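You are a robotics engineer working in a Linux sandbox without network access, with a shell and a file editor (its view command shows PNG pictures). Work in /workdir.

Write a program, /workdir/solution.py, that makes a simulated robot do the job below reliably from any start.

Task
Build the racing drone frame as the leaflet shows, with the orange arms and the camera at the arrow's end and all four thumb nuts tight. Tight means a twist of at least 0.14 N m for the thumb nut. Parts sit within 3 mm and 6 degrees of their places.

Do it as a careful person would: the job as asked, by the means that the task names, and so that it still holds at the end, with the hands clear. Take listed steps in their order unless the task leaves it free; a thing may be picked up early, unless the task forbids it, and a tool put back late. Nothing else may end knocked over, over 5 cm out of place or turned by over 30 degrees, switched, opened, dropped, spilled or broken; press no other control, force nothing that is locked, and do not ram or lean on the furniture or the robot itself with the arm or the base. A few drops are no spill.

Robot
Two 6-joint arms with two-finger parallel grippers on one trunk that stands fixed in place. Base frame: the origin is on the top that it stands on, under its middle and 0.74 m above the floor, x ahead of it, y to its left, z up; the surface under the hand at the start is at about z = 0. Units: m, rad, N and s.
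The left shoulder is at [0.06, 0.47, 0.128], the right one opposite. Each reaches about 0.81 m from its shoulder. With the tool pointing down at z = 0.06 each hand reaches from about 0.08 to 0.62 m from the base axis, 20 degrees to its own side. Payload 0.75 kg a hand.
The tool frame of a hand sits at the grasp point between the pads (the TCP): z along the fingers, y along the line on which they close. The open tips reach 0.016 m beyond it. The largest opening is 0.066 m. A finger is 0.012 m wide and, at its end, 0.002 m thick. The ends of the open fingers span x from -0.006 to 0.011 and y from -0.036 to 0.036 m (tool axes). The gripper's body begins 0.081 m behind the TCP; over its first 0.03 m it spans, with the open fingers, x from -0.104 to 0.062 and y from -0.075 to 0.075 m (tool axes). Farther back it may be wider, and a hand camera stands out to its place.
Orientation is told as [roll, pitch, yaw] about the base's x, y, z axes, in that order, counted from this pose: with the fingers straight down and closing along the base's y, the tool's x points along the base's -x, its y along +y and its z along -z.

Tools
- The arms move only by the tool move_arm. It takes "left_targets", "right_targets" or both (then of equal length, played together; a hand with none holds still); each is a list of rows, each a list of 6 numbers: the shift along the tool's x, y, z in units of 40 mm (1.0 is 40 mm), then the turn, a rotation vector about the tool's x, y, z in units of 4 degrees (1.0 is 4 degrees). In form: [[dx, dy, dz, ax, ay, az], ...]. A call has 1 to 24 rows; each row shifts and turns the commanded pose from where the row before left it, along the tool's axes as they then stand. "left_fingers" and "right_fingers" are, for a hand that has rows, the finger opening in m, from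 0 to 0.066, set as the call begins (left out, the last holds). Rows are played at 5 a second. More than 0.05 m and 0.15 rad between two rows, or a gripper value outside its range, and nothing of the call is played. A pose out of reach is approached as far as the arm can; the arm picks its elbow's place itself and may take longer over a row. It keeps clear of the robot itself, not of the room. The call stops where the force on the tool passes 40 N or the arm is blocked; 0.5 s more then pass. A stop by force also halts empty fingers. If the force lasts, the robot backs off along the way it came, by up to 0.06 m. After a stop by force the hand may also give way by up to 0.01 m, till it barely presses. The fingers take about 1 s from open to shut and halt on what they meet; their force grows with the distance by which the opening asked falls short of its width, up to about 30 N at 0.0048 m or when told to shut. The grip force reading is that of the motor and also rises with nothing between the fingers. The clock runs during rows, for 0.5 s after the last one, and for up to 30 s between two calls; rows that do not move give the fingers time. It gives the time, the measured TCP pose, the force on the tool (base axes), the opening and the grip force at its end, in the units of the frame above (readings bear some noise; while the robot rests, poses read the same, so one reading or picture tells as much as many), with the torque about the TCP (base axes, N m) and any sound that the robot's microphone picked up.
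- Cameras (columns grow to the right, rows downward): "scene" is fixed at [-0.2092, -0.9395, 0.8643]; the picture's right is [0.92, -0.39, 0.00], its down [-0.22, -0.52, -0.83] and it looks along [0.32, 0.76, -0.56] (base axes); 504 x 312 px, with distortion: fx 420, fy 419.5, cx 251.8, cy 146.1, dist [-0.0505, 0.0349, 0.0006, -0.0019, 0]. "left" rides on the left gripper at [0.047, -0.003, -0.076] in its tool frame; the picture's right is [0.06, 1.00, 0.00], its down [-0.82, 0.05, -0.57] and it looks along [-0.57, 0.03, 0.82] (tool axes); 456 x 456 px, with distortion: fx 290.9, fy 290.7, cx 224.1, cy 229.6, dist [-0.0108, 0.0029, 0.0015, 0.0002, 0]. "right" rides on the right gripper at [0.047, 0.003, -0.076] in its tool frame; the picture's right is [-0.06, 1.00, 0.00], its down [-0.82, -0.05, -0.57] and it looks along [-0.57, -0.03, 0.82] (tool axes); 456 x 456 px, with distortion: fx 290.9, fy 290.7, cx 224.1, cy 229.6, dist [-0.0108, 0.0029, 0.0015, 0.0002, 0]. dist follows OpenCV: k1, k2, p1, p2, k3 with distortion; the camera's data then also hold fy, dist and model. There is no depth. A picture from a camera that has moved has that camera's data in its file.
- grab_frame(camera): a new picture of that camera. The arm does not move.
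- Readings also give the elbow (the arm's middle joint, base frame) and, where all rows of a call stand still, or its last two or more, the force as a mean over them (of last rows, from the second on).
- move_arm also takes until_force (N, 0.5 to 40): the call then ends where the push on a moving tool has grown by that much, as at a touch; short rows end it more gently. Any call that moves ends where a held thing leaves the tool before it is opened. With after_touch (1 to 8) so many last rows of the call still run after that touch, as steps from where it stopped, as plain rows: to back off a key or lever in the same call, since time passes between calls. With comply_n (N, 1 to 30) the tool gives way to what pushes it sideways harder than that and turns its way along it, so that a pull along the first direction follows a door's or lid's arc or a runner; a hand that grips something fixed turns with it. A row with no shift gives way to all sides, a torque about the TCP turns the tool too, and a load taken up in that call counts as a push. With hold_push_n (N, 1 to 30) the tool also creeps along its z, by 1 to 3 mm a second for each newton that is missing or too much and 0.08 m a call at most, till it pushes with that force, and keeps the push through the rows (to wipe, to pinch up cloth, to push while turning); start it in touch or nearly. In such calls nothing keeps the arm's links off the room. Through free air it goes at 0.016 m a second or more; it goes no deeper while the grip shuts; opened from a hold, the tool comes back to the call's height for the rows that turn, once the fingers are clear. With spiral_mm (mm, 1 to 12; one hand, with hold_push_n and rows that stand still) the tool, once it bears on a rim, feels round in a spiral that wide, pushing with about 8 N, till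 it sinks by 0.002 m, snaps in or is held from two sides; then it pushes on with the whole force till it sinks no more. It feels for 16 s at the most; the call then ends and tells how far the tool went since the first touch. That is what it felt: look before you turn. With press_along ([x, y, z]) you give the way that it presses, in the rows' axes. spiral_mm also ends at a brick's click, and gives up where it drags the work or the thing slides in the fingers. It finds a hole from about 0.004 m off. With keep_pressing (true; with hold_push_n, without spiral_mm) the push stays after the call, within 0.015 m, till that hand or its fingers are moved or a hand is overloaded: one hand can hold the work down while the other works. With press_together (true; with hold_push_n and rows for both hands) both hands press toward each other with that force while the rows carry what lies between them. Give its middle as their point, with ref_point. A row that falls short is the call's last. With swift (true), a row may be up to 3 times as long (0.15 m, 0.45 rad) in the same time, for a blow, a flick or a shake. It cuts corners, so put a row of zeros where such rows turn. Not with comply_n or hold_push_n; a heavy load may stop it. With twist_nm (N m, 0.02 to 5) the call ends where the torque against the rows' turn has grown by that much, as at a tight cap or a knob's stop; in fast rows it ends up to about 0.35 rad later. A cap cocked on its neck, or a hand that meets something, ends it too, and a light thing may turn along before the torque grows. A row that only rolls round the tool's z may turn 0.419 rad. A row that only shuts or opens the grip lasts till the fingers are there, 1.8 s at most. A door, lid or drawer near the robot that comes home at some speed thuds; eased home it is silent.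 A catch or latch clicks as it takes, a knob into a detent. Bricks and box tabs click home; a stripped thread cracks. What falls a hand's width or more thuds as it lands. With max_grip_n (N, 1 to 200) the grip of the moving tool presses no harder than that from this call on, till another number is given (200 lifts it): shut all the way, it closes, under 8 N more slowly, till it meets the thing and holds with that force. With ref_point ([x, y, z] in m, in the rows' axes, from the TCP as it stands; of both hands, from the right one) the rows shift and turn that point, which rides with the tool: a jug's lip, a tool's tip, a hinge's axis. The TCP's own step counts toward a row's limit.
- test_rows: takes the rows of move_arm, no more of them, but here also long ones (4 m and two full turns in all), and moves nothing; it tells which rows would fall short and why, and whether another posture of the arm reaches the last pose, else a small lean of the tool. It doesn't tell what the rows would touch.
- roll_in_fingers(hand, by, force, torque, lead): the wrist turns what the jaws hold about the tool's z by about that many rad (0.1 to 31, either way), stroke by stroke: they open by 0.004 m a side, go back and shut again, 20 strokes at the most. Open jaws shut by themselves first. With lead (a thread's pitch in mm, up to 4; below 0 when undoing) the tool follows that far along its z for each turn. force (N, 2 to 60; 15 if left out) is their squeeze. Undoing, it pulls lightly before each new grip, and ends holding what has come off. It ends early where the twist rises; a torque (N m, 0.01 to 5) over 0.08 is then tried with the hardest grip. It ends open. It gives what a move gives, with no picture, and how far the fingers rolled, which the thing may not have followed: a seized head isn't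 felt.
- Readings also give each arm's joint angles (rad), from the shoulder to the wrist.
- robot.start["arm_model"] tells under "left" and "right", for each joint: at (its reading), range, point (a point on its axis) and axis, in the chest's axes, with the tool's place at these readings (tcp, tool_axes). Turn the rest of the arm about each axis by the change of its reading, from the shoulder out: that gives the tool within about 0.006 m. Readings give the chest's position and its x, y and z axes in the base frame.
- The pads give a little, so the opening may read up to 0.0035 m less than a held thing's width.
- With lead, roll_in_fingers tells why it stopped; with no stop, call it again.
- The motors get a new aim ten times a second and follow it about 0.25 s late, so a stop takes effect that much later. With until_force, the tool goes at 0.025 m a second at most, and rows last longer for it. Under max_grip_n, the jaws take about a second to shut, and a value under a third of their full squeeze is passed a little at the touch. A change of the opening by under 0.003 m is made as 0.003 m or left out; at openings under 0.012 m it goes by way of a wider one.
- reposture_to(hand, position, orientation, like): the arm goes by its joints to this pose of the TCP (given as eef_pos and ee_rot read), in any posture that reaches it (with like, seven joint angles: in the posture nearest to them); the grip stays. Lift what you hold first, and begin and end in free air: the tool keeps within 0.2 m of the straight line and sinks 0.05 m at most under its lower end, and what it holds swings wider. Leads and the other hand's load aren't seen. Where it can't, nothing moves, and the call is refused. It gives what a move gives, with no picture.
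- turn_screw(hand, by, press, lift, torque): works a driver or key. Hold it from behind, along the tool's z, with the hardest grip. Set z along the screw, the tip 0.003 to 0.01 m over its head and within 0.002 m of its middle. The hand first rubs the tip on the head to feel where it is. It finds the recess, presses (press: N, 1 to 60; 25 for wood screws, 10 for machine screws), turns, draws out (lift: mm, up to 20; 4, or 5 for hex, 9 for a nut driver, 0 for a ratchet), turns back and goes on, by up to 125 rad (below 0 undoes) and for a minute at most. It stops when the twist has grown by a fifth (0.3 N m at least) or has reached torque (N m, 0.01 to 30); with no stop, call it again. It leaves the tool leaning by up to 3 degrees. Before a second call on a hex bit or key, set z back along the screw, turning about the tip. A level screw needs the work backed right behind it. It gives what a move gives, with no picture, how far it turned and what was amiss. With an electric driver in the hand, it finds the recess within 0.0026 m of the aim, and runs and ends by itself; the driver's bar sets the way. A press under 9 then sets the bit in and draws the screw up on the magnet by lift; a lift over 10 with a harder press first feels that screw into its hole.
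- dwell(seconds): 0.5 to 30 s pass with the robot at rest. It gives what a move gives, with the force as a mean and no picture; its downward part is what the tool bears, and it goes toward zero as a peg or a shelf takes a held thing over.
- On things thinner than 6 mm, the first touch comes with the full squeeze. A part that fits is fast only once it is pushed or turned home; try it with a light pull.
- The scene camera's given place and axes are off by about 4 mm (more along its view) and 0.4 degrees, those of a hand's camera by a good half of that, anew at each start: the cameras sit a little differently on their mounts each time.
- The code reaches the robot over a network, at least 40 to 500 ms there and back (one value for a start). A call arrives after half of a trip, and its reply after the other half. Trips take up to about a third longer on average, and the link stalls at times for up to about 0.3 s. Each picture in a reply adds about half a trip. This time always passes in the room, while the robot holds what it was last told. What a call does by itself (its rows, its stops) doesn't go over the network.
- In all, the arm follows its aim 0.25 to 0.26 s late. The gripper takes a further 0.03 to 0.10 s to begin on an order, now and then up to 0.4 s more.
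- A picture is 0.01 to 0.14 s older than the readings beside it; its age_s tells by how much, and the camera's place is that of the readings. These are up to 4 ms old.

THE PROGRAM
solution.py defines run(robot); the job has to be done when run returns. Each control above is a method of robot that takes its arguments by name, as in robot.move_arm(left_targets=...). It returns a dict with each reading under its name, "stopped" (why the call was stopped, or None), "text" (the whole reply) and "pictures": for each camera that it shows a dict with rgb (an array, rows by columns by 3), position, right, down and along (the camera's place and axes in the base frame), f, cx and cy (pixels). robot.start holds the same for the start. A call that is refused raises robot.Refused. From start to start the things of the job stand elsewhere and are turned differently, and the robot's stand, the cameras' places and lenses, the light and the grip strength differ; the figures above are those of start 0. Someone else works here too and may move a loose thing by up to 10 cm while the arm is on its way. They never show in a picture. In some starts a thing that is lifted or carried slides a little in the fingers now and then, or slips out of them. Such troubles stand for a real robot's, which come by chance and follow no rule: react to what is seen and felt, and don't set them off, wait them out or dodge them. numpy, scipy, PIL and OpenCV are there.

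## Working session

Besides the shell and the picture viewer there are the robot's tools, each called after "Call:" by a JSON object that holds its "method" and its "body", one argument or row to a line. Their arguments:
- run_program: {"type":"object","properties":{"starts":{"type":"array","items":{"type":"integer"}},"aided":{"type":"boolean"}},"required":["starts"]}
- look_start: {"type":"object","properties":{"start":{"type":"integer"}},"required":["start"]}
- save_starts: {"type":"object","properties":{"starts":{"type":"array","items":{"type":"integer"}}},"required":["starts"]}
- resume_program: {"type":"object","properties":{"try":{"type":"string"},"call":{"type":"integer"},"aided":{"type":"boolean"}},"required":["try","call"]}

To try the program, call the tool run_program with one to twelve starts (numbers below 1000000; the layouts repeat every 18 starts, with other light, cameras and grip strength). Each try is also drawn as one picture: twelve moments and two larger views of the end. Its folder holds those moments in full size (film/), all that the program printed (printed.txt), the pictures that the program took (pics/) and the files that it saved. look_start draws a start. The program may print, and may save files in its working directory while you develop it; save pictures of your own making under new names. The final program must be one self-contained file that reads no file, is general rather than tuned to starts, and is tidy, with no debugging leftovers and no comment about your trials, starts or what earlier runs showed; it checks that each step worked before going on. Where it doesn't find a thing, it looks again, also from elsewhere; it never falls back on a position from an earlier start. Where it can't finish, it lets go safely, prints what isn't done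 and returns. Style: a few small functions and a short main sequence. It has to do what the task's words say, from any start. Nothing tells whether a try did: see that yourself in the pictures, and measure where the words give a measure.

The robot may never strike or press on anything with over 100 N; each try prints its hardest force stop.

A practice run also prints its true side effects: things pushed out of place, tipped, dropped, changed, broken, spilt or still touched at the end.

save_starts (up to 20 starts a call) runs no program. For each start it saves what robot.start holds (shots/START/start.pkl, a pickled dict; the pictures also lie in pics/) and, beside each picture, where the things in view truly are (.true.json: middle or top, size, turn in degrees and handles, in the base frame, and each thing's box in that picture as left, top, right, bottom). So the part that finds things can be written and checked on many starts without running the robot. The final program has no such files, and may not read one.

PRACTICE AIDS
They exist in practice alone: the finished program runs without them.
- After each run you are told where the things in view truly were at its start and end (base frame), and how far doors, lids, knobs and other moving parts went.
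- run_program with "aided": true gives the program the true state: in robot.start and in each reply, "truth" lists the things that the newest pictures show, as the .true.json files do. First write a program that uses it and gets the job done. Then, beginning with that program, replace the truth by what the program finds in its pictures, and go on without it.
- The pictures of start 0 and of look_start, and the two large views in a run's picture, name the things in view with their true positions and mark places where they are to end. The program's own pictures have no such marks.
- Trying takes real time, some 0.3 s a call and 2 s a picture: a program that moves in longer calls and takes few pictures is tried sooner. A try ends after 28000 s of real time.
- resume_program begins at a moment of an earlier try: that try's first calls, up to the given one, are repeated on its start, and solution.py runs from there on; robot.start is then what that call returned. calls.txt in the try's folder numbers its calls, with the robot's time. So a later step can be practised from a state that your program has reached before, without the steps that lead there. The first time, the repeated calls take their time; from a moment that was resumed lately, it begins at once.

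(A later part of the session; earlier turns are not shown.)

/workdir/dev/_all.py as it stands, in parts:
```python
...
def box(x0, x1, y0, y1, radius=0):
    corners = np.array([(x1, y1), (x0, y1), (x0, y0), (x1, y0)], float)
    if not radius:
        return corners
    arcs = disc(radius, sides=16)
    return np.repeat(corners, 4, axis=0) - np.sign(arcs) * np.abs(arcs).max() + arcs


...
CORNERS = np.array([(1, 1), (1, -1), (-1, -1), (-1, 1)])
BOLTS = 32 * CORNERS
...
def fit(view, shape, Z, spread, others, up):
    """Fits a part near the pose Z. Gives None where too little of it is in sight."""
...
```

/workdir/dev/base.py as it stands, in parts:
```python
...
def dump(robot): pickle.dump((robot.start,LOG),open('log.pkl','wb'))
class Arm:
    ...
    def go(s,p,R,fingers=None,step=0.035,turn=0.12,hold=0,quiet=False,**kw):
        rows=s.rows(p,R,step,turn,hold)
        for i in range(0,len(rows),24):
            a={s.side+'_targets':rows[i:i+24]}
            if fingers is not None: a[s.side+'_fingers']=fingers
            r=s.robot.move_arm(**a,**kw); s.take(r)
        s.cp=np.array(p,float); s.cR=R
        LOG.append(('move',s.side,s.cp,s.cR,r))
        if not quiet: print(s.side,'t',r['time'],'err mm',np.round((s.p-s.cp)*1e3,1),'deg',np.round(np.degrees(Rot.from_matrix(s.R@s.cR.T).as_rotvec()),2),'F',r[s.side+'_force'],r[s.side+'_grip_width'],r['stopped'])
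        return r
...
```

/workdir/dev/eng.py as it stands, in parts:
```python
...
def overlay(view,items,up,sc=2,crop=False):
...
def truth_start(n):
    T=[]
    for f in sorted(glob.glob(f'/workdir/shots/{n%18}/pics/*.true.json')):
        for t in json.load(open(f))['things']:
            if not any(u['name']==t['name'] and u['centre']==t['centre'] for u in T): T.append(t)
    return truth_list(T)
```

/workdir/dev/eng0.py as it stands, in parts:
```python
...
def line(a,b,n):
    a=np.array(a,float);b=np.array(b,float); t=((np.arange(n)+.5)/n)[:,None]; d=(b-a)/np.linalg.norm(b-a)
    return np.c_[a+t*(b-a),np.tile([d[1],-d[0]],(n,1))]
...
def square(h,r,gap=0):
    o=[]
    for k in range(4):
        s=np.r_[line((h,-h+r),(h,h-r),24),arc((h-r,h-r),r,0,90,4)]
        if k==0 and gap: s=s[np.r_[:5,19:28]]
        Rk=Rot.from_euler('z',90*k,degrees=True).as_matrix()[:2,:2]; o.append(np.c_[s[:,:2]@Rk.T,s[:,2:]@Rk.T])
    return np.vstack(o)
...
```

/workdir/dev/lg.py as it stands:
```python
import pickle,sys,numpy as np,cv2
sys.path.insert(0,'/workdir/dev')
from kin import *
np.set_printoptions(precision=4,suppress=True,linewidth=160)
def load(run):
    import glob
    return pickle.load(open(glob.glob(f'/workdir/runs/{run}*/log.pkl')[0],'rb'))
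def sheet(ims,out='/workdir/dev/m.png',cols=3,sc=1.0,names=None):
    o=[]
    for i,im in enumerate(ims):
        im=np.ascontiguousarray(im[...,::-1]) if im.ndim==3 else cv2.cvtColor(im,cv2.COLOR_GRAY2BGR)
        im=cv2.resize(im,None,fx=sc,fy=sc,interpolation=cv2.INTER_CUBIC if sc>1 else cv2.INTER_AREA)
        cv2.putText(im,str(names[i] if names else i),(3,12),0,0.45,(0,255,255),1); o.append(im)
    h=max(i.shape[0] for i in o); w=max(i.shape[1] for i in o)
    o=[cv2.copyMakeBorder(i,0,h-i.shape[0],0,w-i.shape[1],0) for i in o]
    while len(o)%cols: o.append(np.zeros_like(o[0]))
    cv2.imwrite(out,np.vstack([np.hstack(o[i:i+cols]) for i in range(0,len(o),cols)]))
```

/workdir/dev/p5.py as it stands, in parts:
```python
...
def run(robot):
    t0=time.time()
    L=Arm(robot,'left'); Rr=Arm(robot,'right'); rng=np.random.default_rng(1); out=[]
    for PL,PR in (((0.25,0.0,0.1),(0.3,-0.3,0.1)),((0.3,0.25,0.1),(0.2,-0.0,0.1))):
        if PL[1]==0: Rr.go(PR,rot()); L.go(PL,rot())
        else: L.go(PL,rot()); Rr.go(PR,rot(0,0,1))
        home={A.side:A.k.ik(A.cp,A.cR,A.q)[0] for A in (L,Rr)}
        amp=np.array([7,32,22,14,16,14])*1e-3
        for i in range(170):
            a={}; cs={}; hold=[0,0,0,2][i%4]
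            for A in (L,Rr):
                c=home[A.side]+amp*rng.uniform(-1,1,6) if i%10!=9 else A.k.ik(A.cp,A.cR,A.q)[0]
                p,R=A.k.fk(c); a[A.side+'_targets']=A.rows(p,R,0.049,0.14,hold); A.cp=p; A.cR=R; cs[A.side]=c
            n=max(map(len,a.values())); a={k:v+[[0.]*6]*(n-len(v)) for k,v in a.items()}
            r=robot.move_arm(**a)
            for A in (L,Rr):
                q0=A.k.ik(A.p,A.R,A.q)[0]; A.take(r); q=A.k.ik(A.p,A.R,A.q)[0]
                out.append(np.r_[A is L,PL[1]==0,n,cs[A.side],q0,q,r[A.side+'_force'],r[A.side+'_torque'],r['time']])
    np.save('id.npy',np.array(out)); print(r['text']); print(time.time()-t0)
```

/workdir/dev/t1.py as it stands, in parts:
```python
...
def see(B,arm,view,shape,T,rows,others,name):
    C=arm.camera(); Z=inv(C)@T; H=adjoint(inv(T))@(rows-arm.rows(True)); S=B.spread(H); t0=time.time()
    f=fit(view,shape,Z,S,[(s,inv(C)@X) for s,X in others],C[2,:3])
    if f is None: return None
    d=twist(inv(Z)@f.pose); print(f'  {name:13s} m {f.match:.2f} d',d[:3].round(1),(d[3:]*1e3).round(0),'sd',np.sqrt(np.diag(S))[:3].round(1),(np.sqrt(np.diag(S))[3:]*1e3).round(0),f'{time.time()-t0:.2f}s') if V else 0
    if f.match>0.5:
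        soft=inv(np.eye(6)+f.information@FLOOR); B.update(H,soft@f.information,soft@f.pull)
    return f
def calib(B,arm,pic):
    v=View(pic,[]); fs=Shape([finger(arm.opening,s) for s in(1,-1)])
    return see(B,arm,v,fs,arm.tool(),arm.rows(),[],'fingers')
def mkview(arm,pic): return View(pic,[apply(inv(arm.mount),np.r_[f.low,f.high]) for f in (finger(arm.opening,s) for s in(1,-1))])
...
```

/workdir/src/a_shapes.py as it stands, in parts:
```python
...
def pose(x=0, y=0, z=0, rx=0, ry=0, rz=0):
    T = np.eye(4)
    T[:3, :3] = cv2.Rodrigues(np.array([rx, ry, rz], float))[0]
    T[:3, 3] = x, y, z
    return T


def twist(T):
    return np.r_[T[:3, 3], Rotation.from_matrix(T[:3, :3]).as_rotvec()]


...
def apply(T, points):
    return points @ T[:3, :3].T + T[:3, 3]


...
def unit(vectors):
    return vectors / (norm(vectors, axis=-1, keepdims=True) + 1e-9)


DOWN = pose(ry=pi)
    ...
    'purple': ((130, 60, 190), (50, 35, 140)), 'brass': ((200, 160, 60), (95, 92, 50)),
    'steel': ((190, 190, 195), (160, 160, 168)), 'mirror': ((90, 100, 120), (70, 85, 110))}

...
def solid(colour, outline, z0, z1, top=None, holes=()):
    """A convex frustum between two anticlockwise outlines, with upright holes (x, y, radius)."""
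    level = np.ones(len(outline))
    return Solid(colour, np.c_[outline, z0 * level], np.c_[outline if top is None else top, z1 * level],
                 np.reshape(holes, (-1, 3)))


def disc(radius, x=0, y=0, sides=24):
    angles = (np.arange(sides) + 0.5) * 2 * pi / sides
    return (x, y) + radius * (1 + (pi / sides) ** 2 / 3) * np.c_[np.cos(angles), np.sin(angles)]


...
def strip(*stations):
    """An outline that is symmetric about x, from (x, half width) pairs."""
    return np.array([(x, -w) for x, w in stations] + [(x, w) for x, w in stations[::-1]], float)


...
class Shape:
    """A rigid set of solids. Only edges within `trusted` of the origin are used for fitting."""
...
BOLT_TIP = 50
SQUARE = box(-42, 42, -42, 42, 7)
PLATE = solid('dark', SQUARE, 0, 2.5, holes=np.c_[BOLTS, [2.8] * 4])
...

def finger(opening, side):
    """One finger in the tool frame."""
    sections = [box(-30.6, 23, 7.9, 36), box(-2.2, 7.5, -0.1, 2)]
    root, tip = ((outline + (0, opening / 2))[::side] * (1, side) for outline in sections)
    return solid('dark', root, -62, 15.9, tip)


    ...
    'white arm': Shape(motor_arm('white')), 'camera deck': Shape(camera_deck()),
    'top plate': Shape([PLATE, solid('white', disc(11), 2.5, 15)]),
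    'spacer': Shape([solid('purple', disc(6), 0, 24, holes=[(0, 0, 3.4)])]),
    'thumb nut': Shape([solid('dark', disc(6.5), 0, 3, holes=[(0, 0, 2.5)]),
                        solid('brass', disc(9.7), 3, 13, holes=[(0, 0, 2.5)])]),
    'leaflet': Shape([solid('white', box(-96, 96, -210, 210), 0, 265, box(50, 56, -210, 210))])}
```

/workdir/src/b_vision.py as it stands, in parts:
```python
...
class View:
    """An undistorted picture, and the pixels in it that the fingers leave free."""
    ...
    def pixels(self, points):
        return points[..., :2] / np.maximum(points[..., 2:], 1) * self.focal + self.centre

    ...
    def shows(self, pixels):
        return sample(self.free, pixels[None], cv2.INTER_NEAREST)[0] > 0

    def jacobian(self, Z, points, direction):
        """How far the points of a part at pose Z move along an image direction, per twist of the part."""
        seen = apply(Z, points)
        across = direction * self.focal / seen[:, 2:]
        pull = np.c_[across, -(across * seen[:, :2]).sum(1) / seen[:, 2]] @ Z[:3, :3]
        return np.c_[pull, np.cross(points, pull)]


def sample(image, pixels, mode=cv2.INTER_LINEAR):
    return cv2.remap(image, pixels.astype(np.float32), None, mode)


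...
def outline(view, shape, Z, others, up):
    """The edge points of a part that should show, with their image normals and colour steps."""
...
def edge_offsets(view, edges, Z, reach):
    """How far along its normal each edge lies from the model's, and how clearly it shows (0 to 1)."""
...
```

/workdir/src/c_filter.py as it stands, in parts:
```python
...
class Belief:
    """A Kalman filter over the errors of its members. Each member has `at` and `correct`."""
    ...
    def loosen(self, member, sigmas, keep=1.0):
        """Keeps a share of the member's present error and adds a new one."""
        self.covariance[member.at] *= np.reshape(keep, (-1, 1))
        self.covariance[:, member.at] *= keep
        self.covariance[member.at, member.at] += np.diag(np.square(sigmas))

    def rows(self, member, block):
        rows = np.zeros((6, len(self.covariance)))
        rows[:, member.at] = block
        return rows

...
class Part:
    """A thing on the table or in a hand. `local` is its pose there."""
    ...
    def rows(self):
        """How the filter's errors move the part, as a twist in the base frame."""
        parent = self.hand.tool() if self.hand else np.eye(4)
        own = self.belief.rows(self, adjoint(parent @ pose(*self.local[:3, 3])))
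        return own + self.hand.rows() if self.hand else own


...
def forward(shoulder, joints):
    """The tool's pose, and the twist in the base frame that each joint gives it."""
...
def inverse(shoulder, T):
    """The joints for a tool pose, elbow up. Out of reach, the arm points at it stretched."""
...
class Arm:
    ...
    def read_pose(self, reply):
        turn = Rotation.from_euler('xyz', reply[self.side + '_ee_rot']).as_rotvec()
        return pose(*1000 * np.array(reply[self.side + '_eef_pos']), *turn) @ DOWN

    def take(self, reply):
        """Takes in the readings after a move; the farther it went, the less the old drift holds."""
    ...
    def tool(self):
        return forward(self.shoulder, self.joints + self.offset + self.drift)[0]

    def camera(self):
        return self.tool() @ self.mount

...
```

View /workdir/dev/m.png

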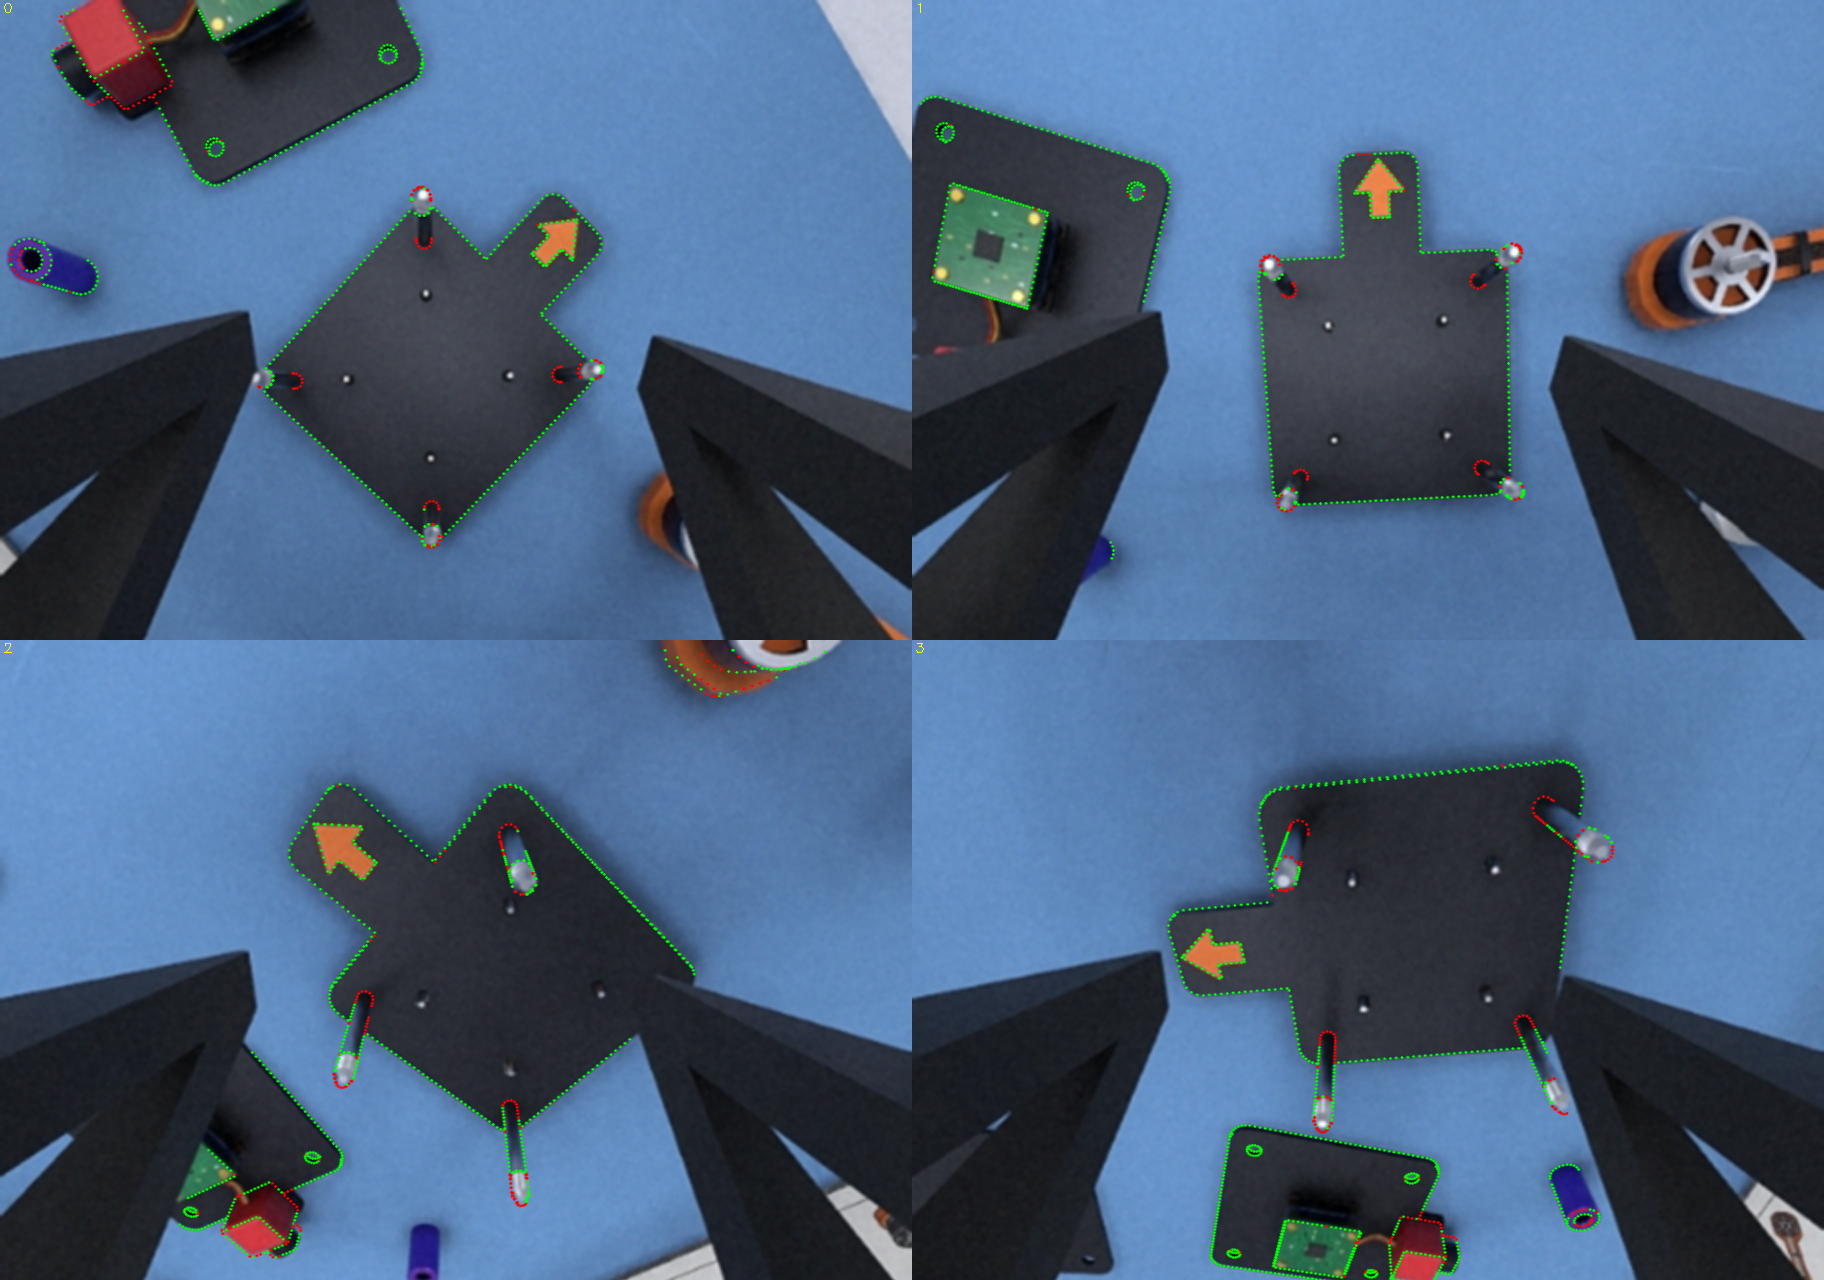

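```bash
cd /workdir/dev; sed -i "s/'mirror': ((90, 100, 120), (70, 85, 110))/'mirror': ((60, 68, 85), (55, 65, 85))/" ../src/a_shapes.py; cat > t2.py <<'E'
import t1
from t1 import *
t1.V=0
OBS=[]
for run,n in (('004',2),('005',2),('007_start2/',2),('007_start20',2),('006',5)):
    st,L=pickle.load(open(glob.glob(f'/workdir/runs/{run}*log.pkl' if run[-1]=='/' else f'/workdir/runs/{run}*/log.pkl')[0],'rb')); B=Belief(); A={s:Arm(B,s,st) for s in('left','right')}
    for s,a in A.items(): calib(B,a,st['pictures'][s])
    parts=[Part(B,k,T) for k,T in truth_start(n) if k!='leaflet']; res={}
    for p in parts: B.loosen(p,ON_TABLE*[.3,.3,1,1,1,.3],0)
    for e in [e for e in L if e[0]=='pic']:
        a=A[e[1]]; a.take(e[3]); v=mkview(a,e[4]['pictures'][e[1]])
        near=sorted([p for p in parts if norm(p.pose()[:3,3]-a.camera()[:3,3])<260],key=lambda p:('plate' not in p.kind and 'deck' not in p.kind,norm(p.pose()[:3,3]-a.tool()[:3,3])))
        for p in near:
            C=a.camera(); f=see(B,a,v,p.shape,p.pose(),p.rows(),[(o.shape,o.pose()) for o in near if o is not p],p.kind)
            if f:
                res.setdefault(p.kind,[]).append(f.match)
                if f.match>.55: OBS.append((p.kind,v,f.pose,C[2,:3],run,inv(a.camera())@p.pose()))
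    print(run,{k:np.percentile(v,[0,10,50]).round(2).tolist()+[len(v)] for k,v in res.items()})
    for s,a in A.items(): print('  ',s,a.offset,a.mount[:3,3])
    print('  ',[(p.kind[:6],(p.local[:3,3]-T[:3,3]).round(1).tolist()) for p,(k,T) in zip(parts,truth_start(n))])
pickle.dump([(k,v.__dict__,Z,up,run,Z2) for k,v,Z,up,run,Z2 in OBS],open('obs.pkl','wb'))
E
python3 t2.py; ls -la obs.pkl
```

```text
004 {'bottom plate': [0.84, 0.87, 0.91, 23], 'camera deck': [0.88, 0.91, 0.95, 20], 'spacer': [0.5, 0.82, 0.94, 41], 'orange arm': [0.55, 0.77, 0.94, 20], 'white arm': [0.68, 0.69, 0.76, 11], 'top plate': [0.84, 0.89, 0.98, 13], 'thumb nut': [0.77, 0.91, 0.99, 34]}
   left [-0.008 -0.007  0.02  -0.008 -0.061 -0.057] [ 44.33   -3.33  -74.187]
   right [-0.006 -0.01   0.018  0.02  -0.035 -0.005] [ 46.726   2.211 -73.732]
   [('bottom', [4.3, -1.6, 0.9]), ('orange', [6.5, -0.2, 0.3]), ('orange', [5.6, -1.6, 0.4]), ('white ', [4.8, -2.9, -0.2]), ('white ', [3.2, -1.7, 0.2]), ('camera', [3.4, -1.3, -0.9]), ('top pl', [2.7, -0.0, -0.4]), ('spacer', [2.6, -0.1, 0.1]), ('spacer', [2.6, 0.9, 0.1]), ('spacer', [2.6, -0.6, 0.1]), ('spacer', [3.2, -2.3, -0.7]), ('thumb ', [2.1, 0.3, 0.1]), ('thumb ', [3.8, 0.6, 0.1]), ('thumb ', [2.4, -2.0, -0.0]), ('thumb ', [0.0, 0.0, 0.0])]
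005 {'bottom plate': [0.78, 0.81, 0.83, 81], 'orange arm': [0.47, 0.65, 0.74, 73], 'white arm': [0.71, 0.71, 0.72, 2], 'camera deck': [0.75, 0.81, 0.84, 82], 'spacer': [0.8, 0.88, 0.95, 8], 'thumb nut': [0.87, 0.87, 0.87, 1], 'top plate': [0.91, 0.91, 0.91, 3]}
   left [-0.009 -0.007  0.02  -0.012 -0.058 -0.049] [ 44.56   -3.402 -74.021]
   right [0. 0. 0. 0. 0. 0.] [ 46.602   2.308 -73.765]
   [('bottom', [3.3, -2.1, 1.2]), ('orange', [0.0, 0.0, 0.0]), ('orange', [5.9, -1.7, 0.5]), ('white ', [5.0, -2.7, 0.1]), ('white ', [0.0, 0.0, 0.0]), ('camera', [1.4, -2.0, -1.2]), ('top pl', [0.5, 0.9, -0.2]), ('spacer', [0.7, 0.9, 0.1]), ('spacer', [0.0, 0.0, 0.0]), ('spacer', [-1.2, -0.1, -0.2]), ('spacer', [0.4, -3.0, -0.1]), ('thumb ', [0.0, 0.0, 0.0]), ('thumb ', [0.0, 0.0, 0.0]), ('thumb ', [-1.7, -2.0, -0.0]), ('thumb ', [0.0, 0.0, 0.0])]
007_start2/ {'bottom plate': [0.86, 0.87, 0.89, 13], 'camera deck': [0.85, 0.88, 0.9, 11], 'orange arm': [0.51, 0.52, 0.7, 7], 'spacer': [0.89, 0.89, 0.9, 3]}
   left [-0.008 -0.013  0.031 -0.012 -0.065 -0.046] [ 44.519  -3.373 -74.275]
   right [0. 0. 0. 0. 0. 0.] [ 46.602   2.308 -73.765]
   [('bottom', [2.4, -1.3, 0.8]), ('orange', [0.0, 0.0, 0.0]), ('orange', [4.2, -1.0, 0.2]), ('white ', [0.0, 0.0, 0.0]), ('white ', [0.0, 0.0, 0.0]), ('camera', [0.1, -0.6, -0.9]), ('top pl', [0.0, 0.0, 0.0]), ('spacer', [0.0, 0.0, 0.0]), ('spacer', [0.0, 0.0, 0.0]), ('spacer', [0.0, 0.0, 0.0]), ('spacer', [-1.0, -1.6, -0.0]), ('thumb ', [0.0, 0.0, 0.0]), ('thumb ', [0.0, 0.0, 0.0]), ('thumb ', [0.0, 0.0, 0.0]), ('thumb ', [0.0, 0.0, 0.0])]
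007_start20 {'bottom plate': [0.84, 0.87, 0.88, 13], 'camera deck': [0.87, 0.88, 0.92, 11], 'orange arm': [0.45, 0.48, 0.6, 7], 'spacer': [0.9, 0.91, 0.97, 3]}
   left [-0.011 -0.014  0.034 -0.009 -0.07  -0.06 ] [ 48.673  -2.89  -80.969]
   right [0. 0. 0. 0. 0. 0.] [ 46.085   3.772 -77.488]
   [('bottom', [1.8, -2.0, 0.6]), ('orange', [0.0, 0.0, 0.0]), ('orange', [5.8, 0.2, 0.4]), ('white ', [0.0, 0.0, 0.0]), ('white ', [0.0, 0.0, 0.0]), ('camera', [0.5, -1.4, -0.8]), ('top pl', [0.0, 0.0, 0.0]), ('spacer', [0.0, 0.0, 0.0]), ('spacer', [0.0, 0.0, 0.0]), ('spacer', [0.0, 0.0, 0.0]), ('spacer', [-0.2, -2.2, -0.1]), ('thumb ', [0.0, 0.0, 0.0]), ('thumb ', [0.0, 0.0, 0.0]), ('thumb ', [0.0, 0.0, 0.0]), ('thumb ', [0.0, 0.0, 0.0])]
006 {'camera deck': [0.88, 0.89, 0.98, 7], 'thumb nut': [0.67, 0.77, 0.89, 24], 'spacer': [0.7, 0.76, 0.86, 20], 'orange arm': [0.64, 0.65, 0.68, 4]}
   left [-0.04  -0.012 -0.002  0.097 -0.012  0.008] [ 47.11   -3.613 -73.48 ]
   right [ 0.005 -0.001  0.005 -0.009 -0.011  0.016] [ 47.539   3.526 -75.046]
   [('bottom', [0.0, 0.0, 0.0]), ('orange', [0.0, 0.0, 0.0]), ('orange', [1.2, 3.5, 0.0]), ('white ', [0.0, 0.0, 0.0]), ('camera', [0.9, 0.2, -0.1]), ('top pl', [0.0, 0.0, 0.0]), ('spacer', [-0.1, -0.9, 0.0]), ('spacer', [0.0, 0.0, 0.0]), ('spacer', [0.1, -1.4, -0.1]), ('spacer', [0.0, 0.0, 0.0]), ('thumb ', [0.4, 0.5, 0.1]), ('thumb ', [0.6, -0.1, 0.1]), ('thumb ', [0.3, 0.1, 0.0]), ('thumb ', [-0.8, -0.1, 0.0])]
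-rw-r--r-- 1 agent agent 481405044 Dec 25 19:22 obs.pkl
```

```bash
cd /workdir/dev; cat > t3.py <<'E'
from eng import *
from scipy.spatial import cKDTree
OBS=pickle.load(open('obs.pkl','rb'))
def m_base(g):
    S=box(-g['h'],g['h'],-g['h'],g['h'],g['r']); t=g['t']
    s=[solid('dark',S,0,t),solid('dark',box(30,g['tl'],-g['tw'],g['tw'],5),0,t),solid('orange',strip((g['a0'],g['aw']),(g['a1'],g['aw'])),t,t+.2),solid('orange',strip((g['a1'],g['ah']),(g['a2'],.1)),t,t+.2)]
    for b in g['b']*CORNERS:
        sh=disc(g['br'],*b,12); th=disc(g['tr'],*b,12); s+=[solid('mirror',sh,t,g['z1']),solid('steel',th,g['z1'],g['z2']),solid('steel',th,g['z2'],g['z3'],disc(g['tip'],*b,12))]
    return s
def m_deck(g):
    b=box(-g['s'],g['s'],-g['s'],g['s'])
    return [solid('dark',box(-g['h'],g['h'],-g['h'],g['h'],g['r']),0,g['t'],holes=np.c_[g['b']*CORNERS,[g['hr']]*4]),solid('dark',b,g['t'],g['sz']-1.5),solid('green',b,g['sz']-1.5,g['sz']),solid('red',box(g['c0'],g['c1'],-g['cw'],g['cw'],2),g['cb'],g['cz']),solid('dark',box(g['c1'],g['l1'],-g['lw'],g['lw']),g['lb'],g['lz'])]
def m_top(g): return [solid('dark',box(-g['h'],g['h'],-g['h'],g['h'],g['r']),0,g['t'],holes=np.c_[g['b']*CORNERS,[g['hr']]*4]),solid('white',disc(g['kr']),g['t'],g['kz'],disc(g['kt']))]
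def m_arm(g,c='orange'):
    t=g['t']; mo=disc(g['mr'],g['m'])
    return [solid(c,strip((g['x0'],g['rw']-1.7),(g['x0']+1.7,g['rw']),(g['x1'],g['rw']),(g['x2'],g['bw'])),0,t,holes=[(g['hx'],0,g['hr']),(g['pin'],0,g['pr'])]),solid(c,strip((g['x2'],g['bw']),(g['x3'],g['bw'])),0,t),solid(c,strip((g['x3'],g['bw']),(g['x4'],g['pw']),(g['x5'],g['pw']),(g['x6'],g['ew'])),0,t),
      solid('white',strip((g['k0'],g['kw']),(g['k1'],g['kw'])),t,g['kz']),solid('dark',strip((g['k1'],g['cw']),(66,g['cw'])),t,g['cz']),solid('dark',strip((g['t0'],g['tw']),(g['t1'],g['tw'])),0,g['tz']),solid('dark',mo,t,g['mz0']),solid('steel',mo,g['mz0'],g['mz']),solid('steel',disc(2.3,g['m'],0,8),g['mz'],g['sz'])]
def m_sp(g): return [solid('purple',disc(g['r']),0,g['h'],holes=[(0,0,g['hr'])])]
def m_nut(g): return [solid('dark',disc(g['cr']),0,g['c'],holes=[(0,0,g['hr'])]),solid('brass',disc(g['r']),g['c'],g['h'],holes=[(0,0,g['hr'])])]
M={'bottom plate':(m_base,dict(h=42,r=7,t=3,tl=74,tw=13,a0=54,a1=62,a2=72.2,aw=3.1,ah=8.2,b=32,br=2.5,tr=2.5,z1=39,z2=46.5,z3=50,tip=1.3),['b']),
'camera deck':(m_deck,dict(h=42,r=7,t=2.5,b=32,hr=2.8,s=15,sz=19.5,c0=34.3,c1=52,cw=9.3,cb=2.6,cz=21,l1=60,lw=5.5,lb=6,lz=17),['b']),
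'top plate':(m_top,dict(h=42,r=7,t=2.5,b=32,hr=2.8,kr=11,kt=11,kz=15),['b']),
'orange arm':(m_arm,dict(x0=-26,rw=8,x1=12.4,x2=21,bw=6.5,x3=58,x4=68,pw=15,x5=87.5,x6=96,ew=6.5,t=8,hx=0,hr=2.75,pin=-18,pr=2.3,k0=15,k1=22,kw=4,kz=10.6,cw=2.8,cz=9.5,t0=41,t1=44,tw=7,tz=9.5,m=79.2,mr=13.7,mz0=24.4,mz=26.4,sz=41.5),['x0','x6']),
'spacer':(m_sp,dict(r=6,h=24,hr=3.4),['r']),'thumb nut':(m_nut,dict(cr=6.5,c=3,r=9.7,h=13,hr=2.5),['r'])}
for kind in sys.argv[1:]:
    mk,g,fixed=M[kind]; g=dict(g); free=[k for k in g if k not in fixed]; O=[]; cnt={}
    for k,vd,Z,up,run,Z2 in OBS:
        if k==kind:
            cnt[run]=cnt.get(run,0)+1
            if run=='005' and cnt[run]>14: continue
            v=View.__new__(View); v.__dict__=vd; O.append([v,Z,up,Z2])
    for it in range(4):
        g={k:v+1.234e-4*(i+1) for i,(k,v) in enumerate(g.items())}
        sh=Shape(mk(g)); tree=cKDTree(sh.edges[:,:3]); dP=[]
        for k in free:
            e=Shape(mk({**g,k:g[k]+1e-6})).edges; dP.append((e[:,:3]-sh.edges[:,:3])/1e-6)
        dP=np.array(dP); nf=len(free)+1; H=np.eye(nf)*1.0; b=np.zeros(nf); ms=[]; b[:-1]=[M[kind][1][k]-g[k] for k in free]
        for o in O:
            v,Z,up,Z2=o; f=fit(v,sh,Z,np.diag(np.square([1,1,1,.01,.01,.01])),[],up)
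            if f is None: continue
            o[1]=Z=f.pose; ms.append(f.match); e=outline(v,sh,Z,[],up); off,cl=edge_offsets(v,e,Z,3); ix=tree.query(e.points)[1]
            Jp=v.jacobian(Z,e.points,e.normals); Jg=np.c_[np.einsum('knc,nc->nk',dP[:,ix],Jp[:,:3]),np.sign(e.contrast.sum(1))]; w=4*e.weights*cl/(1+(off/.7)**2)
            A=Jp.T@(Jp*w[:,None])+np.diag([.01,.01,.01,3e3,3e3,3e3]); Bm=Jp.T@(Jg*w[:,None]); H+=Jg.T@(Jg*w[:,None])-Bm.T@inv(A)@Bm; b+=Jg.T@(w*off)-Bm.T@inv(A)@(Jp.T@(w*off))
        x=np.linalg.solve(H,b); sd=np.sqrt(np.diag(inv(H)))
        for k,d in zip(free,x): g[k]+=d
    print(kind,len(O),'match',np.mean(ms).round(3),'bleed',x[-1].round(2),' '.join(f'{k}={g[k]:.2f}±{s:.2f}' for k,s in zip(free,sd)))
    ims=[overlay(v,[(sh,Z)],up,4,True) for v,Z,up,_ in sorted(O,key=lambda o:norm(o[1][:3,3]))[:24:4]]; sheet(ims,out=f'm_{kind[:3]}.png',cols=3,sc=0.6)
E
python3 t3.py 'bottom plate' 'camera deck' 'top plate' 'orange arm' spacer 'thumb nut'
```

```text
bottom plate 63 match 0.951 bleed -0.04 h=42.11±0.01 r=7.42±0.04 t=2.78±0.05 tl=74.13±0.03 tw=13.12±0.01 a0=54.03±0.03 a1=62.02±0.03 a2=72.16±0.04 aw=3.10±0.02 ah=8.30±0.03 br=2.34±0.01 tr=2.47±0.01 z1=39.20±0.06 z2=44.25±0.06 z3=47.55±0.09 tip=1.20±0.03
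camera deck 63 match 0.947 bleed 0.1 h=42.08±0.02 r=7.52±0.05 t=2.09±0.04 hr=2.81±0.01 s=15.09±0.02 sz=19.15±0.04 c0=34.16±0.03 c1=52.10±0.04 cw=9.32±0.02 cb=3.49±0.06 cz=20.32±0.05 l1=60.39±0.06 lw=5.10±0.05 lb=8.77±0.14 lz=16.56±0.10
top plate 16 match 0.982 bleed 0.17 h=41.93±0.03 r=7.35±0.09 t=2.06±0.09 hr=2.82±0.02 kr=10.71±0.04 kt=11.20±0.03 kz=13.68±0.09
orange arm 48 match 0.836 bleed -0.17 rw=8.00±0.02 x1=12.46±0.33 x2=21.80±0.06 bw=6.65±0.02 x3=57.93±0.10 x4=68.40±0.11 pw=15.04±0.03 x5=88.08±0.06 ew=6.23±0.05 t=8.80±0.05 hx=0.11±0.05 hr=2.75±0.03 pin=-18.00±0.05 pr=2.38±0.03 k0=15.48±0.06 k1=22.03±0.05 kw=3.73±0.03 kz=11.14±0.08 cw=3.01±0.02 cz=9.24±0.06 t0=40.86±0.06 t1=44.23±0.06 tw=6.93±0.06 tz=9.67±0.13 m=79.34±0.04 mr=13.44±0.02 mz0=25.34±0.09 mz=26.19±0.09 sz=40.40±0.19
spacer 74 match 0.974 bleed 0.29 h=22.52±0.10 hr=2.65±0.02
thumb nut 59 match 0.951 bleed 0.04 cr=7.40±0.43 c=3.25±0.29 h=13.35±0.29 hr=2.29±0.02
```

```bash
cd /workdir/dev; cat > t4.py <<'E'
from eng import *
OBS=pickle.load(open('obs.pkl','rb')); ims=[]
def rect(v,Z,c,z0,z1,hw,s):
    eye=inv(Z)[:3,3]; d=unit(eye[:2]-c); e=np.array([-d[1],d[0]])
    U,Zs=np.meshgrid(np.arange(-hw,hw,1/s),np.arange(z1,z0,-1/s)); P=np.concatenate([c+U[...,None]*e,Zs[...,None]],-1)
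    im=np.clip(sample(v.rgb,v.pixels(apply(Z,P)),cv2.INTER_CUBIC),0,255).astype(np.uint8)
    for z in range(int(z0)//2*2+2,int(z1),2): cv2.line(im,(0,int((z1-z)*s)),(8,int((z1-z)*s)),(255,255,0)); cv2.putText(im,str(z),(10,int((z1-z)*s)+4),0,.35,(255,255,0))
    return im
for kind,cs,z0,z1,hw in (('bottom plate',BOLTS,30,56,7),('spacer',[(0,0)],-3,28,9),('thumb nut',[(0,0)],-6,20,12)):
    C=[]
    for k,vd,Z,up,run,Z2 in OBS:
        if k==kind:
            v=View.__new__(View); v.__dict__=vd; eye=inv(Z)[:3,3]
            for c in cs:
                p=np.r_[c,z1-6]; d=eye-p
                if v.shows(v.pixels(apply(Z,p))[None])[0]: C.append((norm(d)/unit(d)[:2].dot(unit(d)[:2])**2,v,Z if kind[0]=='b' else Z2,np.array(c,float),np.degrees(np.arcsin(unit(d)[2])),norm(d)))
    C.sort(key=lambda c:c[0]); print(kind,[(int(c[4]),int(c[5])) for c in C[:6]])
    ims+=[rect(*c[1:4],z0,z1,hw,11) for c in C[:6]]
sheet(ims,cols=6)
E
python3 t4.py
```

```text
bottom plate [(23, 193), (32, 144), (38, 123), (35, 167), (35, 166), (36, 164)]
spacer [(29, 150), (20, 216), (15, 252), (23, 227), (24, 234), (31, 185)]
thumb nut [(24, 163), (32, 142), (15, 242), (20, 218), (39, 105), (32, 153)]
```

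View /workdir/dev/m.png

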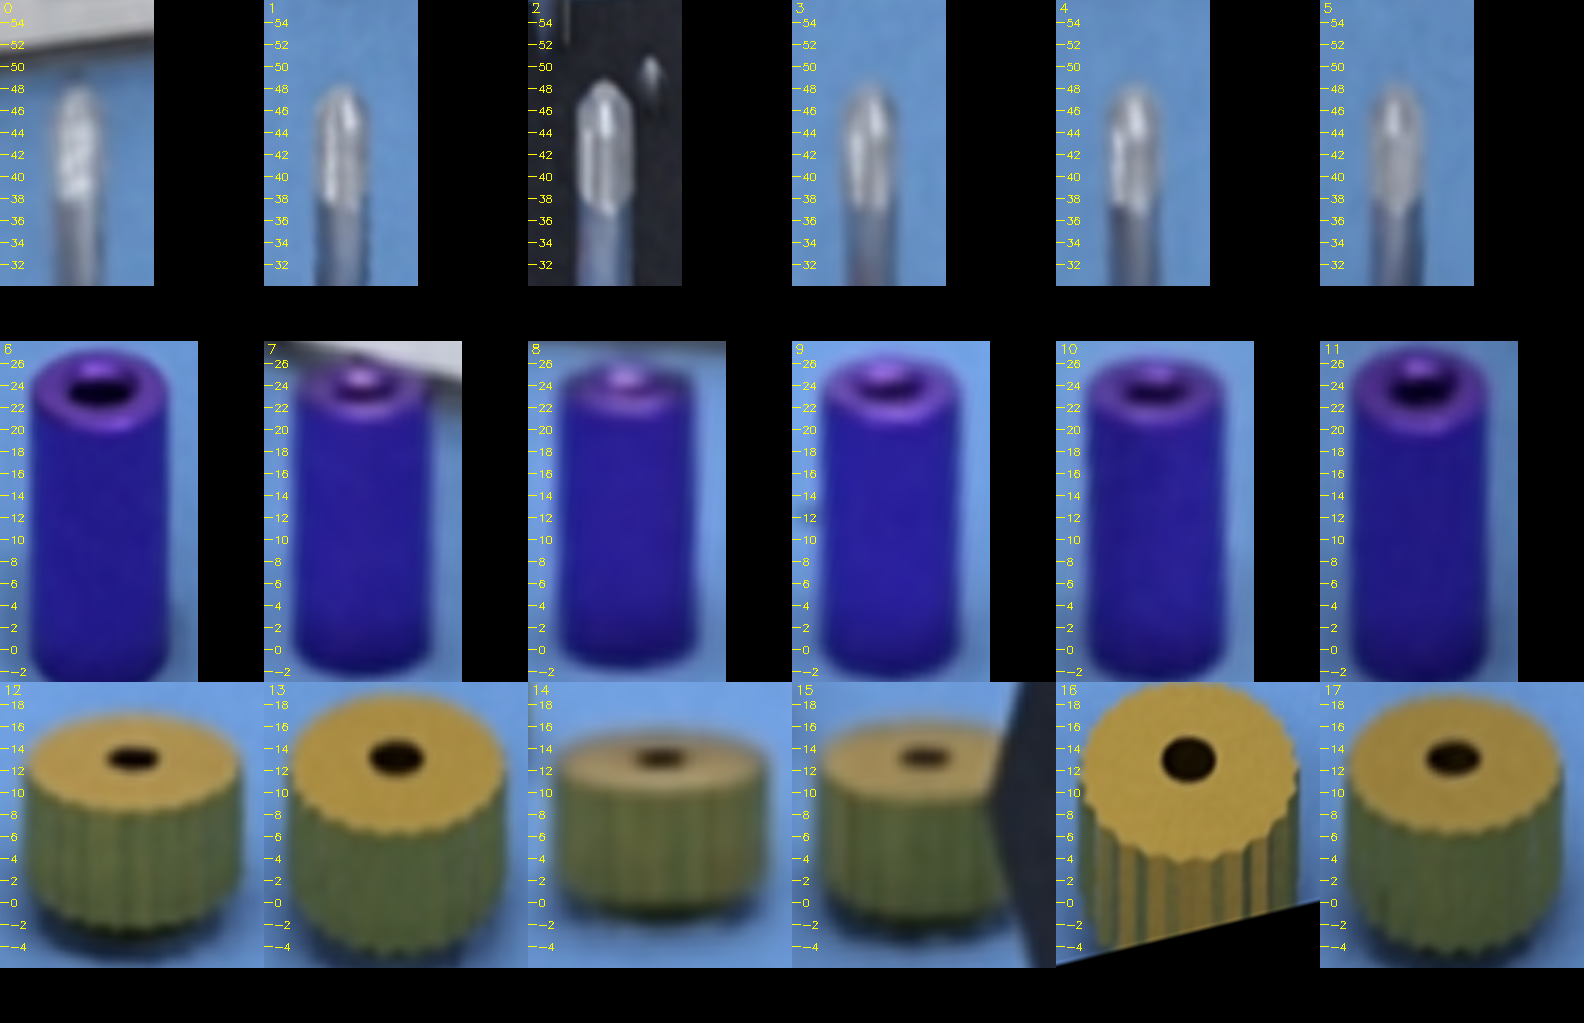

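```bash
cd /workdir/src; python3 - <<'E'
s=open('a_shapes.py').read()
a=s.index("SQUARE = box"); b=s.index("def finger(")
s=s[:a]+'''SQUARE = box(-42.05, 42.05, -42.05, 42.05, 7.5)
PLATE = solid('dark', SQUARE, 0, 2, holes=np.c_[BOLTS, [2.8] * 4])


def bottom_plate():
    """The arrow points along x."""
    solids = [solid('dark', SQUARE, 1.1, 4), solid('dark', box(30, 74.1, -13.1, 13.1, 5), 1.1, 4),
              solid('orange', strip((54, 3.1), (62, 3.1)), 4, 4.2), solid('orange', strip((62, 8.3), (72.2, 0.1)), 4, 4.2)]
    for bolt in BOLTS:
        shank = disc(2.45, *bolt, 12)
        solids += [solid('mirror', shank, 4, 40.3), solid('steel', shank, 40.3, 45.5),
                   solid('steel', shank, 45.5, 48.8, disc(1.2, *bolt, 12))]
    return solids


def motor_arm(colour):
    """The origin is under the bolt hole, x runs to the motor."""
    motor = disc(13.5, 79.2)
    return [solid(colour, strip((-26.1, 6.3), (-24.4, 8), (12.4, 8), (21.7, 6.6)), 0, 8, holes=[(0, 0, 2.75), (-18.1, 0, 2.4)]),
            solid(colour, strip((21.7, 6.6), (57.8, 6.6)), 0, 8),
            solid(colour, strip((57.8, 6.6), (68.3, 15), (88, 15), (95.9, 6.2)), 0, 8),
            solid('white', strip((15.4, 3.7), (21.9, 3.7)), 8, 10.4), solid('dark', strip((21.9, 3), (66, 3)), 8, 8.6),
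            solid('dark', strip((40.8, 6.9), (44.1, 6.9)), 0, 9), solid('dark', motor, 8, 24.5),
            solid('steel', motor, 24.5, 25.5), solid('steel', disc(2.3, 79.2, 0, 8), 25.5, 40)]


def camera_deck():
    """The camera looks along x."""
    boards = box(-15.05, 15.05, -15.05, 15.05)
    return [PLATE, solid('dark', boards, 2, 17.7), solid('green', boards, 17.7, 19.2),
            solid('red', box(34.2, 52.1, -9.3, 9.3, 2), 3.5, 20.4), solid('dark', box(52.1, 60.3, -5.1, 5.1), 8.7, 16.6)]


'''+s[b:]
s=s.replace("solid('white', disc(11), 2.5, 15)","solid('white', disc(11), 2, 14)").replace("disc(6), 0, 24, holes=[(0, 0, 3.4)]","disc(6), 0.6, 23.4, holes=[(0, 0, 2.7)]")
s=s.replace("disc(6.5), 0, 3, holes=[(0, 0, 2.5)]","disc(7.4), 0, 3, holes=[(0, 0, 2.3)]").replace("disc(9.7), 3, 13, holes=[(0, 0, 2.5)]","disc(9.7), 3, 13, holes=[(0, 0, 2.3)]")
open('a_shapes.py','w').write(s)
E
cat > d_hand.py <<'E'


DEAD_BAND = np.array([0.003, 0.017, 0.008, 0.003, 0.004, 0.004])
OPEN = 66


def leg(shoulder, start, goal):
    """Tool poses along a straight line, with the wrist rolling evenly between its end stops."""
    first, last = inverse(shoulder, start), inverse(shoulder, goal)
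    count = int(norm(goal[:3, 3] - start[:3, 3]) / 45) + 1
    while True:
        poses = [start]
        for share in np.arange(1, count + 1) / count:
            joints = first + share * (last - first)
            T = forward(shoulder, joints)[0]
            T[:3, 3] = start[:3, 3] + share * (goal[:3, 3] - start[:3, 3])
            poses.append(T @ pose(rz=joints[5] - inverse(shoulder, T)[5]))
        turn = max(norm(twist(inv(a) @ b)[3:]) for a, b in zip(poses, poses[1:]))
        if turn < 0.145:
            return poses[1:]
        count = int(count * turn / 0.14) + 1


class Hand(Arm):
    """Moves an arm to true poses, making up for its joints' offsets, sag and friction."""

    def __init__(self, robot, belief, side):
        super().__init__(belief, side, robot.start)
        self.robot = robot
        self.aim, self.lag = self.read_pose(robot.start), np.zeros(6)

    def joints_for(self, tool):
        return inverse(self.shoulder, tool) - self.offset - self.drift

    def slack(self, tool):
        """How far, in rad, a pose keeps the joints from their ends and the elbow from stretching."""
        joints = self.joints_for(tool)
        return min((joints - self.limits[:, 0]).min(), (self.limits[:, 1] - joints).min(), joints[2] - 0.45)

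    def play(self, poses, opening=None, **options):
        """Sends the aim through these poses. Tells whether it got to the end."""
        rows = [(twist(inv(a) @ b) / np.repeat([40, np.radians(4)], 3)).tolist() for a, b in zip([self.aim] + poses, poses)]
        if opening is not None:
            options[self.side + '_fingers'] = min(opening, OPEN) / 1000
        for first in range(0, len(rows), 24):
            reply = self.robot.move_arm(**{self.side + '_targets': rows[first:first + 24]}, **options)
            self.take(reply)
            if reply['stopped']:
                self.aim = self.read_pose(reply)
                return False
        self.aim = poses[-1]
        return True

    def go(self, *tools, opening=None, learn=0.6, **options):
        """Moves along straight legs. The share `learn` of the last miss is taken for lag."""
        poses, before = [self.aim], self.joints
        for tool in tools:
            joints = self.joints_for(tool)
            command = joints + self.lag + DEAD_BAND * np.tanh((joints - before) / 0.002)
            command = np.clip(command, *(self.limits + (0.01, -0.01)).T)
            poses += leg(self.shoulder, poses[-1], forward(self.shoulder, command)[0])
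            before = joints
        arrived = self.play(poses[1:], opening, **options)
        self.lag += arrived * learn * np.clip(joints - self.joints, -0.03, 0.03)
        return arrived

    def grip(self, opening, **options):
        self.play([self.aim], opening, **options)

    def view(self, picture=None):
        picture = picture or self.robot.grab_frame(camera=self.side)['pictures'][self.side]
        fingers = [finger(self.opening, side) for side in (1, -1)]
        return View(picture, [apply(inv(self.mount), np.r_[f.low, f.high]) for f in fingers])
E
cd ../dev; rm obs.pkl; cat > t5.py <<'E'
from eng import *
st=pickle.load(open('../shots/0/start.pkl','rb'))
class R: start=st
B=Belief(); H={s:Hand(R,B,s) for s in('left','right')}
print(H['left'].joints,st['left_joint angles'],H['right'].joints,st['right_joint angles'])
print(np.array([pickle.load(open(f'../shots/{i}/start.pkl','rb'))['left_eef_pos']+pickle.load(open(f'../shots/{i}/start.pkl','rb'))['right_eef_pos'] for i in range(18)]))
X,Y=np.meshgrid(np.arange(30,630,10.),np.arange(-520,521,10.)); P=np.stack([X,Y,0*X],-1).reshape(-1,3)
d=np.hypot(P[:,0]-60,np.abs(P[:,1])-470); P=P[(d<660)&(d>130)&(np.hypot(P[:,0],P[:,1])>80)]
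h=H['left']; v=h.view(st['pictures']['left']); C=[]
for x in range(160,381,20):
  for y in range(0,500,30):
    for yaw in range(-180,180,30):
      for tilt in (0,15):
        T=pose(x,y,250)@pose(rz=np.radians(yaw))@DOWN@pose(ry=np.radians(tilt))
        if h.slack(T)<0.1 or np.hypot(x-60,y-470)<200: continue
        cam=T@h.mount; cov=0
        for m in(1,-1):
            Q=apply(inv(cam),P*(1,m,1)); u=v.pixels(Q); ok=norm(Q,axis=1)<470
            for o in((0,0),(10,0),(-10,0),(0,10),(0,-10)): ok&=v.shows(u+o)
            cov=cov+ok*1
        C.append(((x,y,yaw,tilt),cov))
A=np.array([c[1] for c in C]); best=None; rng=np.random.default_rng(0)
def sc(c): return (c>0).mean(-1)+0.15*(c>1).mean(-1)
for n in(4,5):
  best=(0,)
  for t in range(6):
    sel=list(rng.integers(len(A),size=n))
    for it in range(4):
        for k in range(n): rest=A[sel].sum(0)-A[sel[k]]; sel[k]=sc(rest+A).argmax()
    c=A[sel].sum(0); best=max(best,(sc(c),(c>0).mean(),(c>1).mean(),sorted(C[i][0] for i in sel)))
  print(best)
E
time python3 t5.py
```

```text
[-0.63  -0.187  1.401  0.001  1.935 -0.629] [0.63, -0.187, 0.0, 1.403, 0.0, 1.934, 0.628] [ 1.092  0.525  0.868 -0.002  1.763  1.09 ] [1.093, 0.524, 0.0, 0.869, 0.0, 1.763, 1.089]
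[[ 0.288  0.304  0.339  0.288 -0.031  0.211]
 [ 0.342  0.241  0.213  0.34  -0.097  0.212]
 [ 0.286  0.05   0.264  0.368 -0.199  0.212]
 [ 0.338  0.344  0.272  0.396 -0.471  0.204]
 [ 0.333  0.119  0.211  0.364 -0.205  0.213]
 [ 0.347  0.069  0.212  0.354 -0.223  0.238]
 [ 0.4    0.349  0.214  0.351 -0.042  0.211]
 [ 0.328  0.475  0.262  0.396 -0.47   0.204]
 [ 0.35   0.056  0.211  0.406 -0.323  0.24 ]
 [ 0.337  0.112  0.212  0.376 -0.183  0.212]
 [ 0.365  0.284  0.235  0.352 -0.04   0.21 ]
 [ 0.323  0.266  0.245  0.395 -0.611  0.199]
 [ 0.324  0.143  0.241  0.307 -0.176  0.288]
 [ 0.329  0.259  0.278  0.353 -0.028  0.21 ]
 [ 0.379  0.178  0.212  0.324 -0.143  0.251]
 [ 0.335  0.116  0.257  0.321 -0.149  0.213]
 [ 0.397  0.471  0.258  0.387 -0.376  0.262]
 [ 0.333  0.122  0.26   0.317 -0.157  0.213]]
(np.float64(1.0916100178890877), np.float64(0.9967799642218247), np.float64(0.6322003577817531), [(240, 0, 30, 15), (240, 330, -150, 15), (340, 480, -30, 15), (380, 300, -30, 15)])
(np.float64(1.1254830053667262), np.float64(0.9998211091234347), np.float64(0.8377459749552773), [(180, 60, 120, 15), (200, 240, 60, 15), (360, 180, 0, 15), (360, 480, -30, 15), (380, 270, -60, 15)])
real	0m39.245s
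user	0m34.986s
sys	0m4.232s
```

```bash
cd /workdir/dev; cat > rec.py <<'E'

# ---- dev only
import pickle, time, traceback
np.set_printoptions(precision=2,suppress=True,linewidth=170)
class Rec:
    def __init__(s,robot): s.r=robot; s.start=robot.start; s.log=[]; s.Refused=robot.Refused; s.t0=time.time()
    def __getattr__(s,name):
        f=getattr(s.r,name)
        def g(**k):
            r=f(**k); s.log.append((name,k,r)); return r
        return g
    def dump(s):
        pickle.dump((s.start,s.log),open('log.pkl','wb')); print('calls',len(s.log),'pics',sum(e[0]=='grab_frame' for e in s.log),'real',round(time.time()-s.t0),'cpu',round(time.process_time()))
E
cat > q1.py <<'E'
SURVEY=[(360,480,-30),(380,270,-60),(360,180,0),(180,60,120),(200,240,60)]
def run(robot):
    robot=Rec(robot); B=Belief(); H=[Hand(robot,B,s) for s in('left','right')]
    H[1].go(pose(260,-470,250)@DOWN)
    for h,m in zip(H,(1,-1)):
        for x,y,a in SURVEY:
            h.go(pose(x,m*y,250,rz=m*np.radians(a))@DOWN@pose(ry=0.26)); h.view()
        h.go(pose(260,m*470,250)@DOWN)
    robot.dump()
E
cat ../src/[a-z]_*.py rec.py q1.py > ../solution.py
```

```text
(no output)
```

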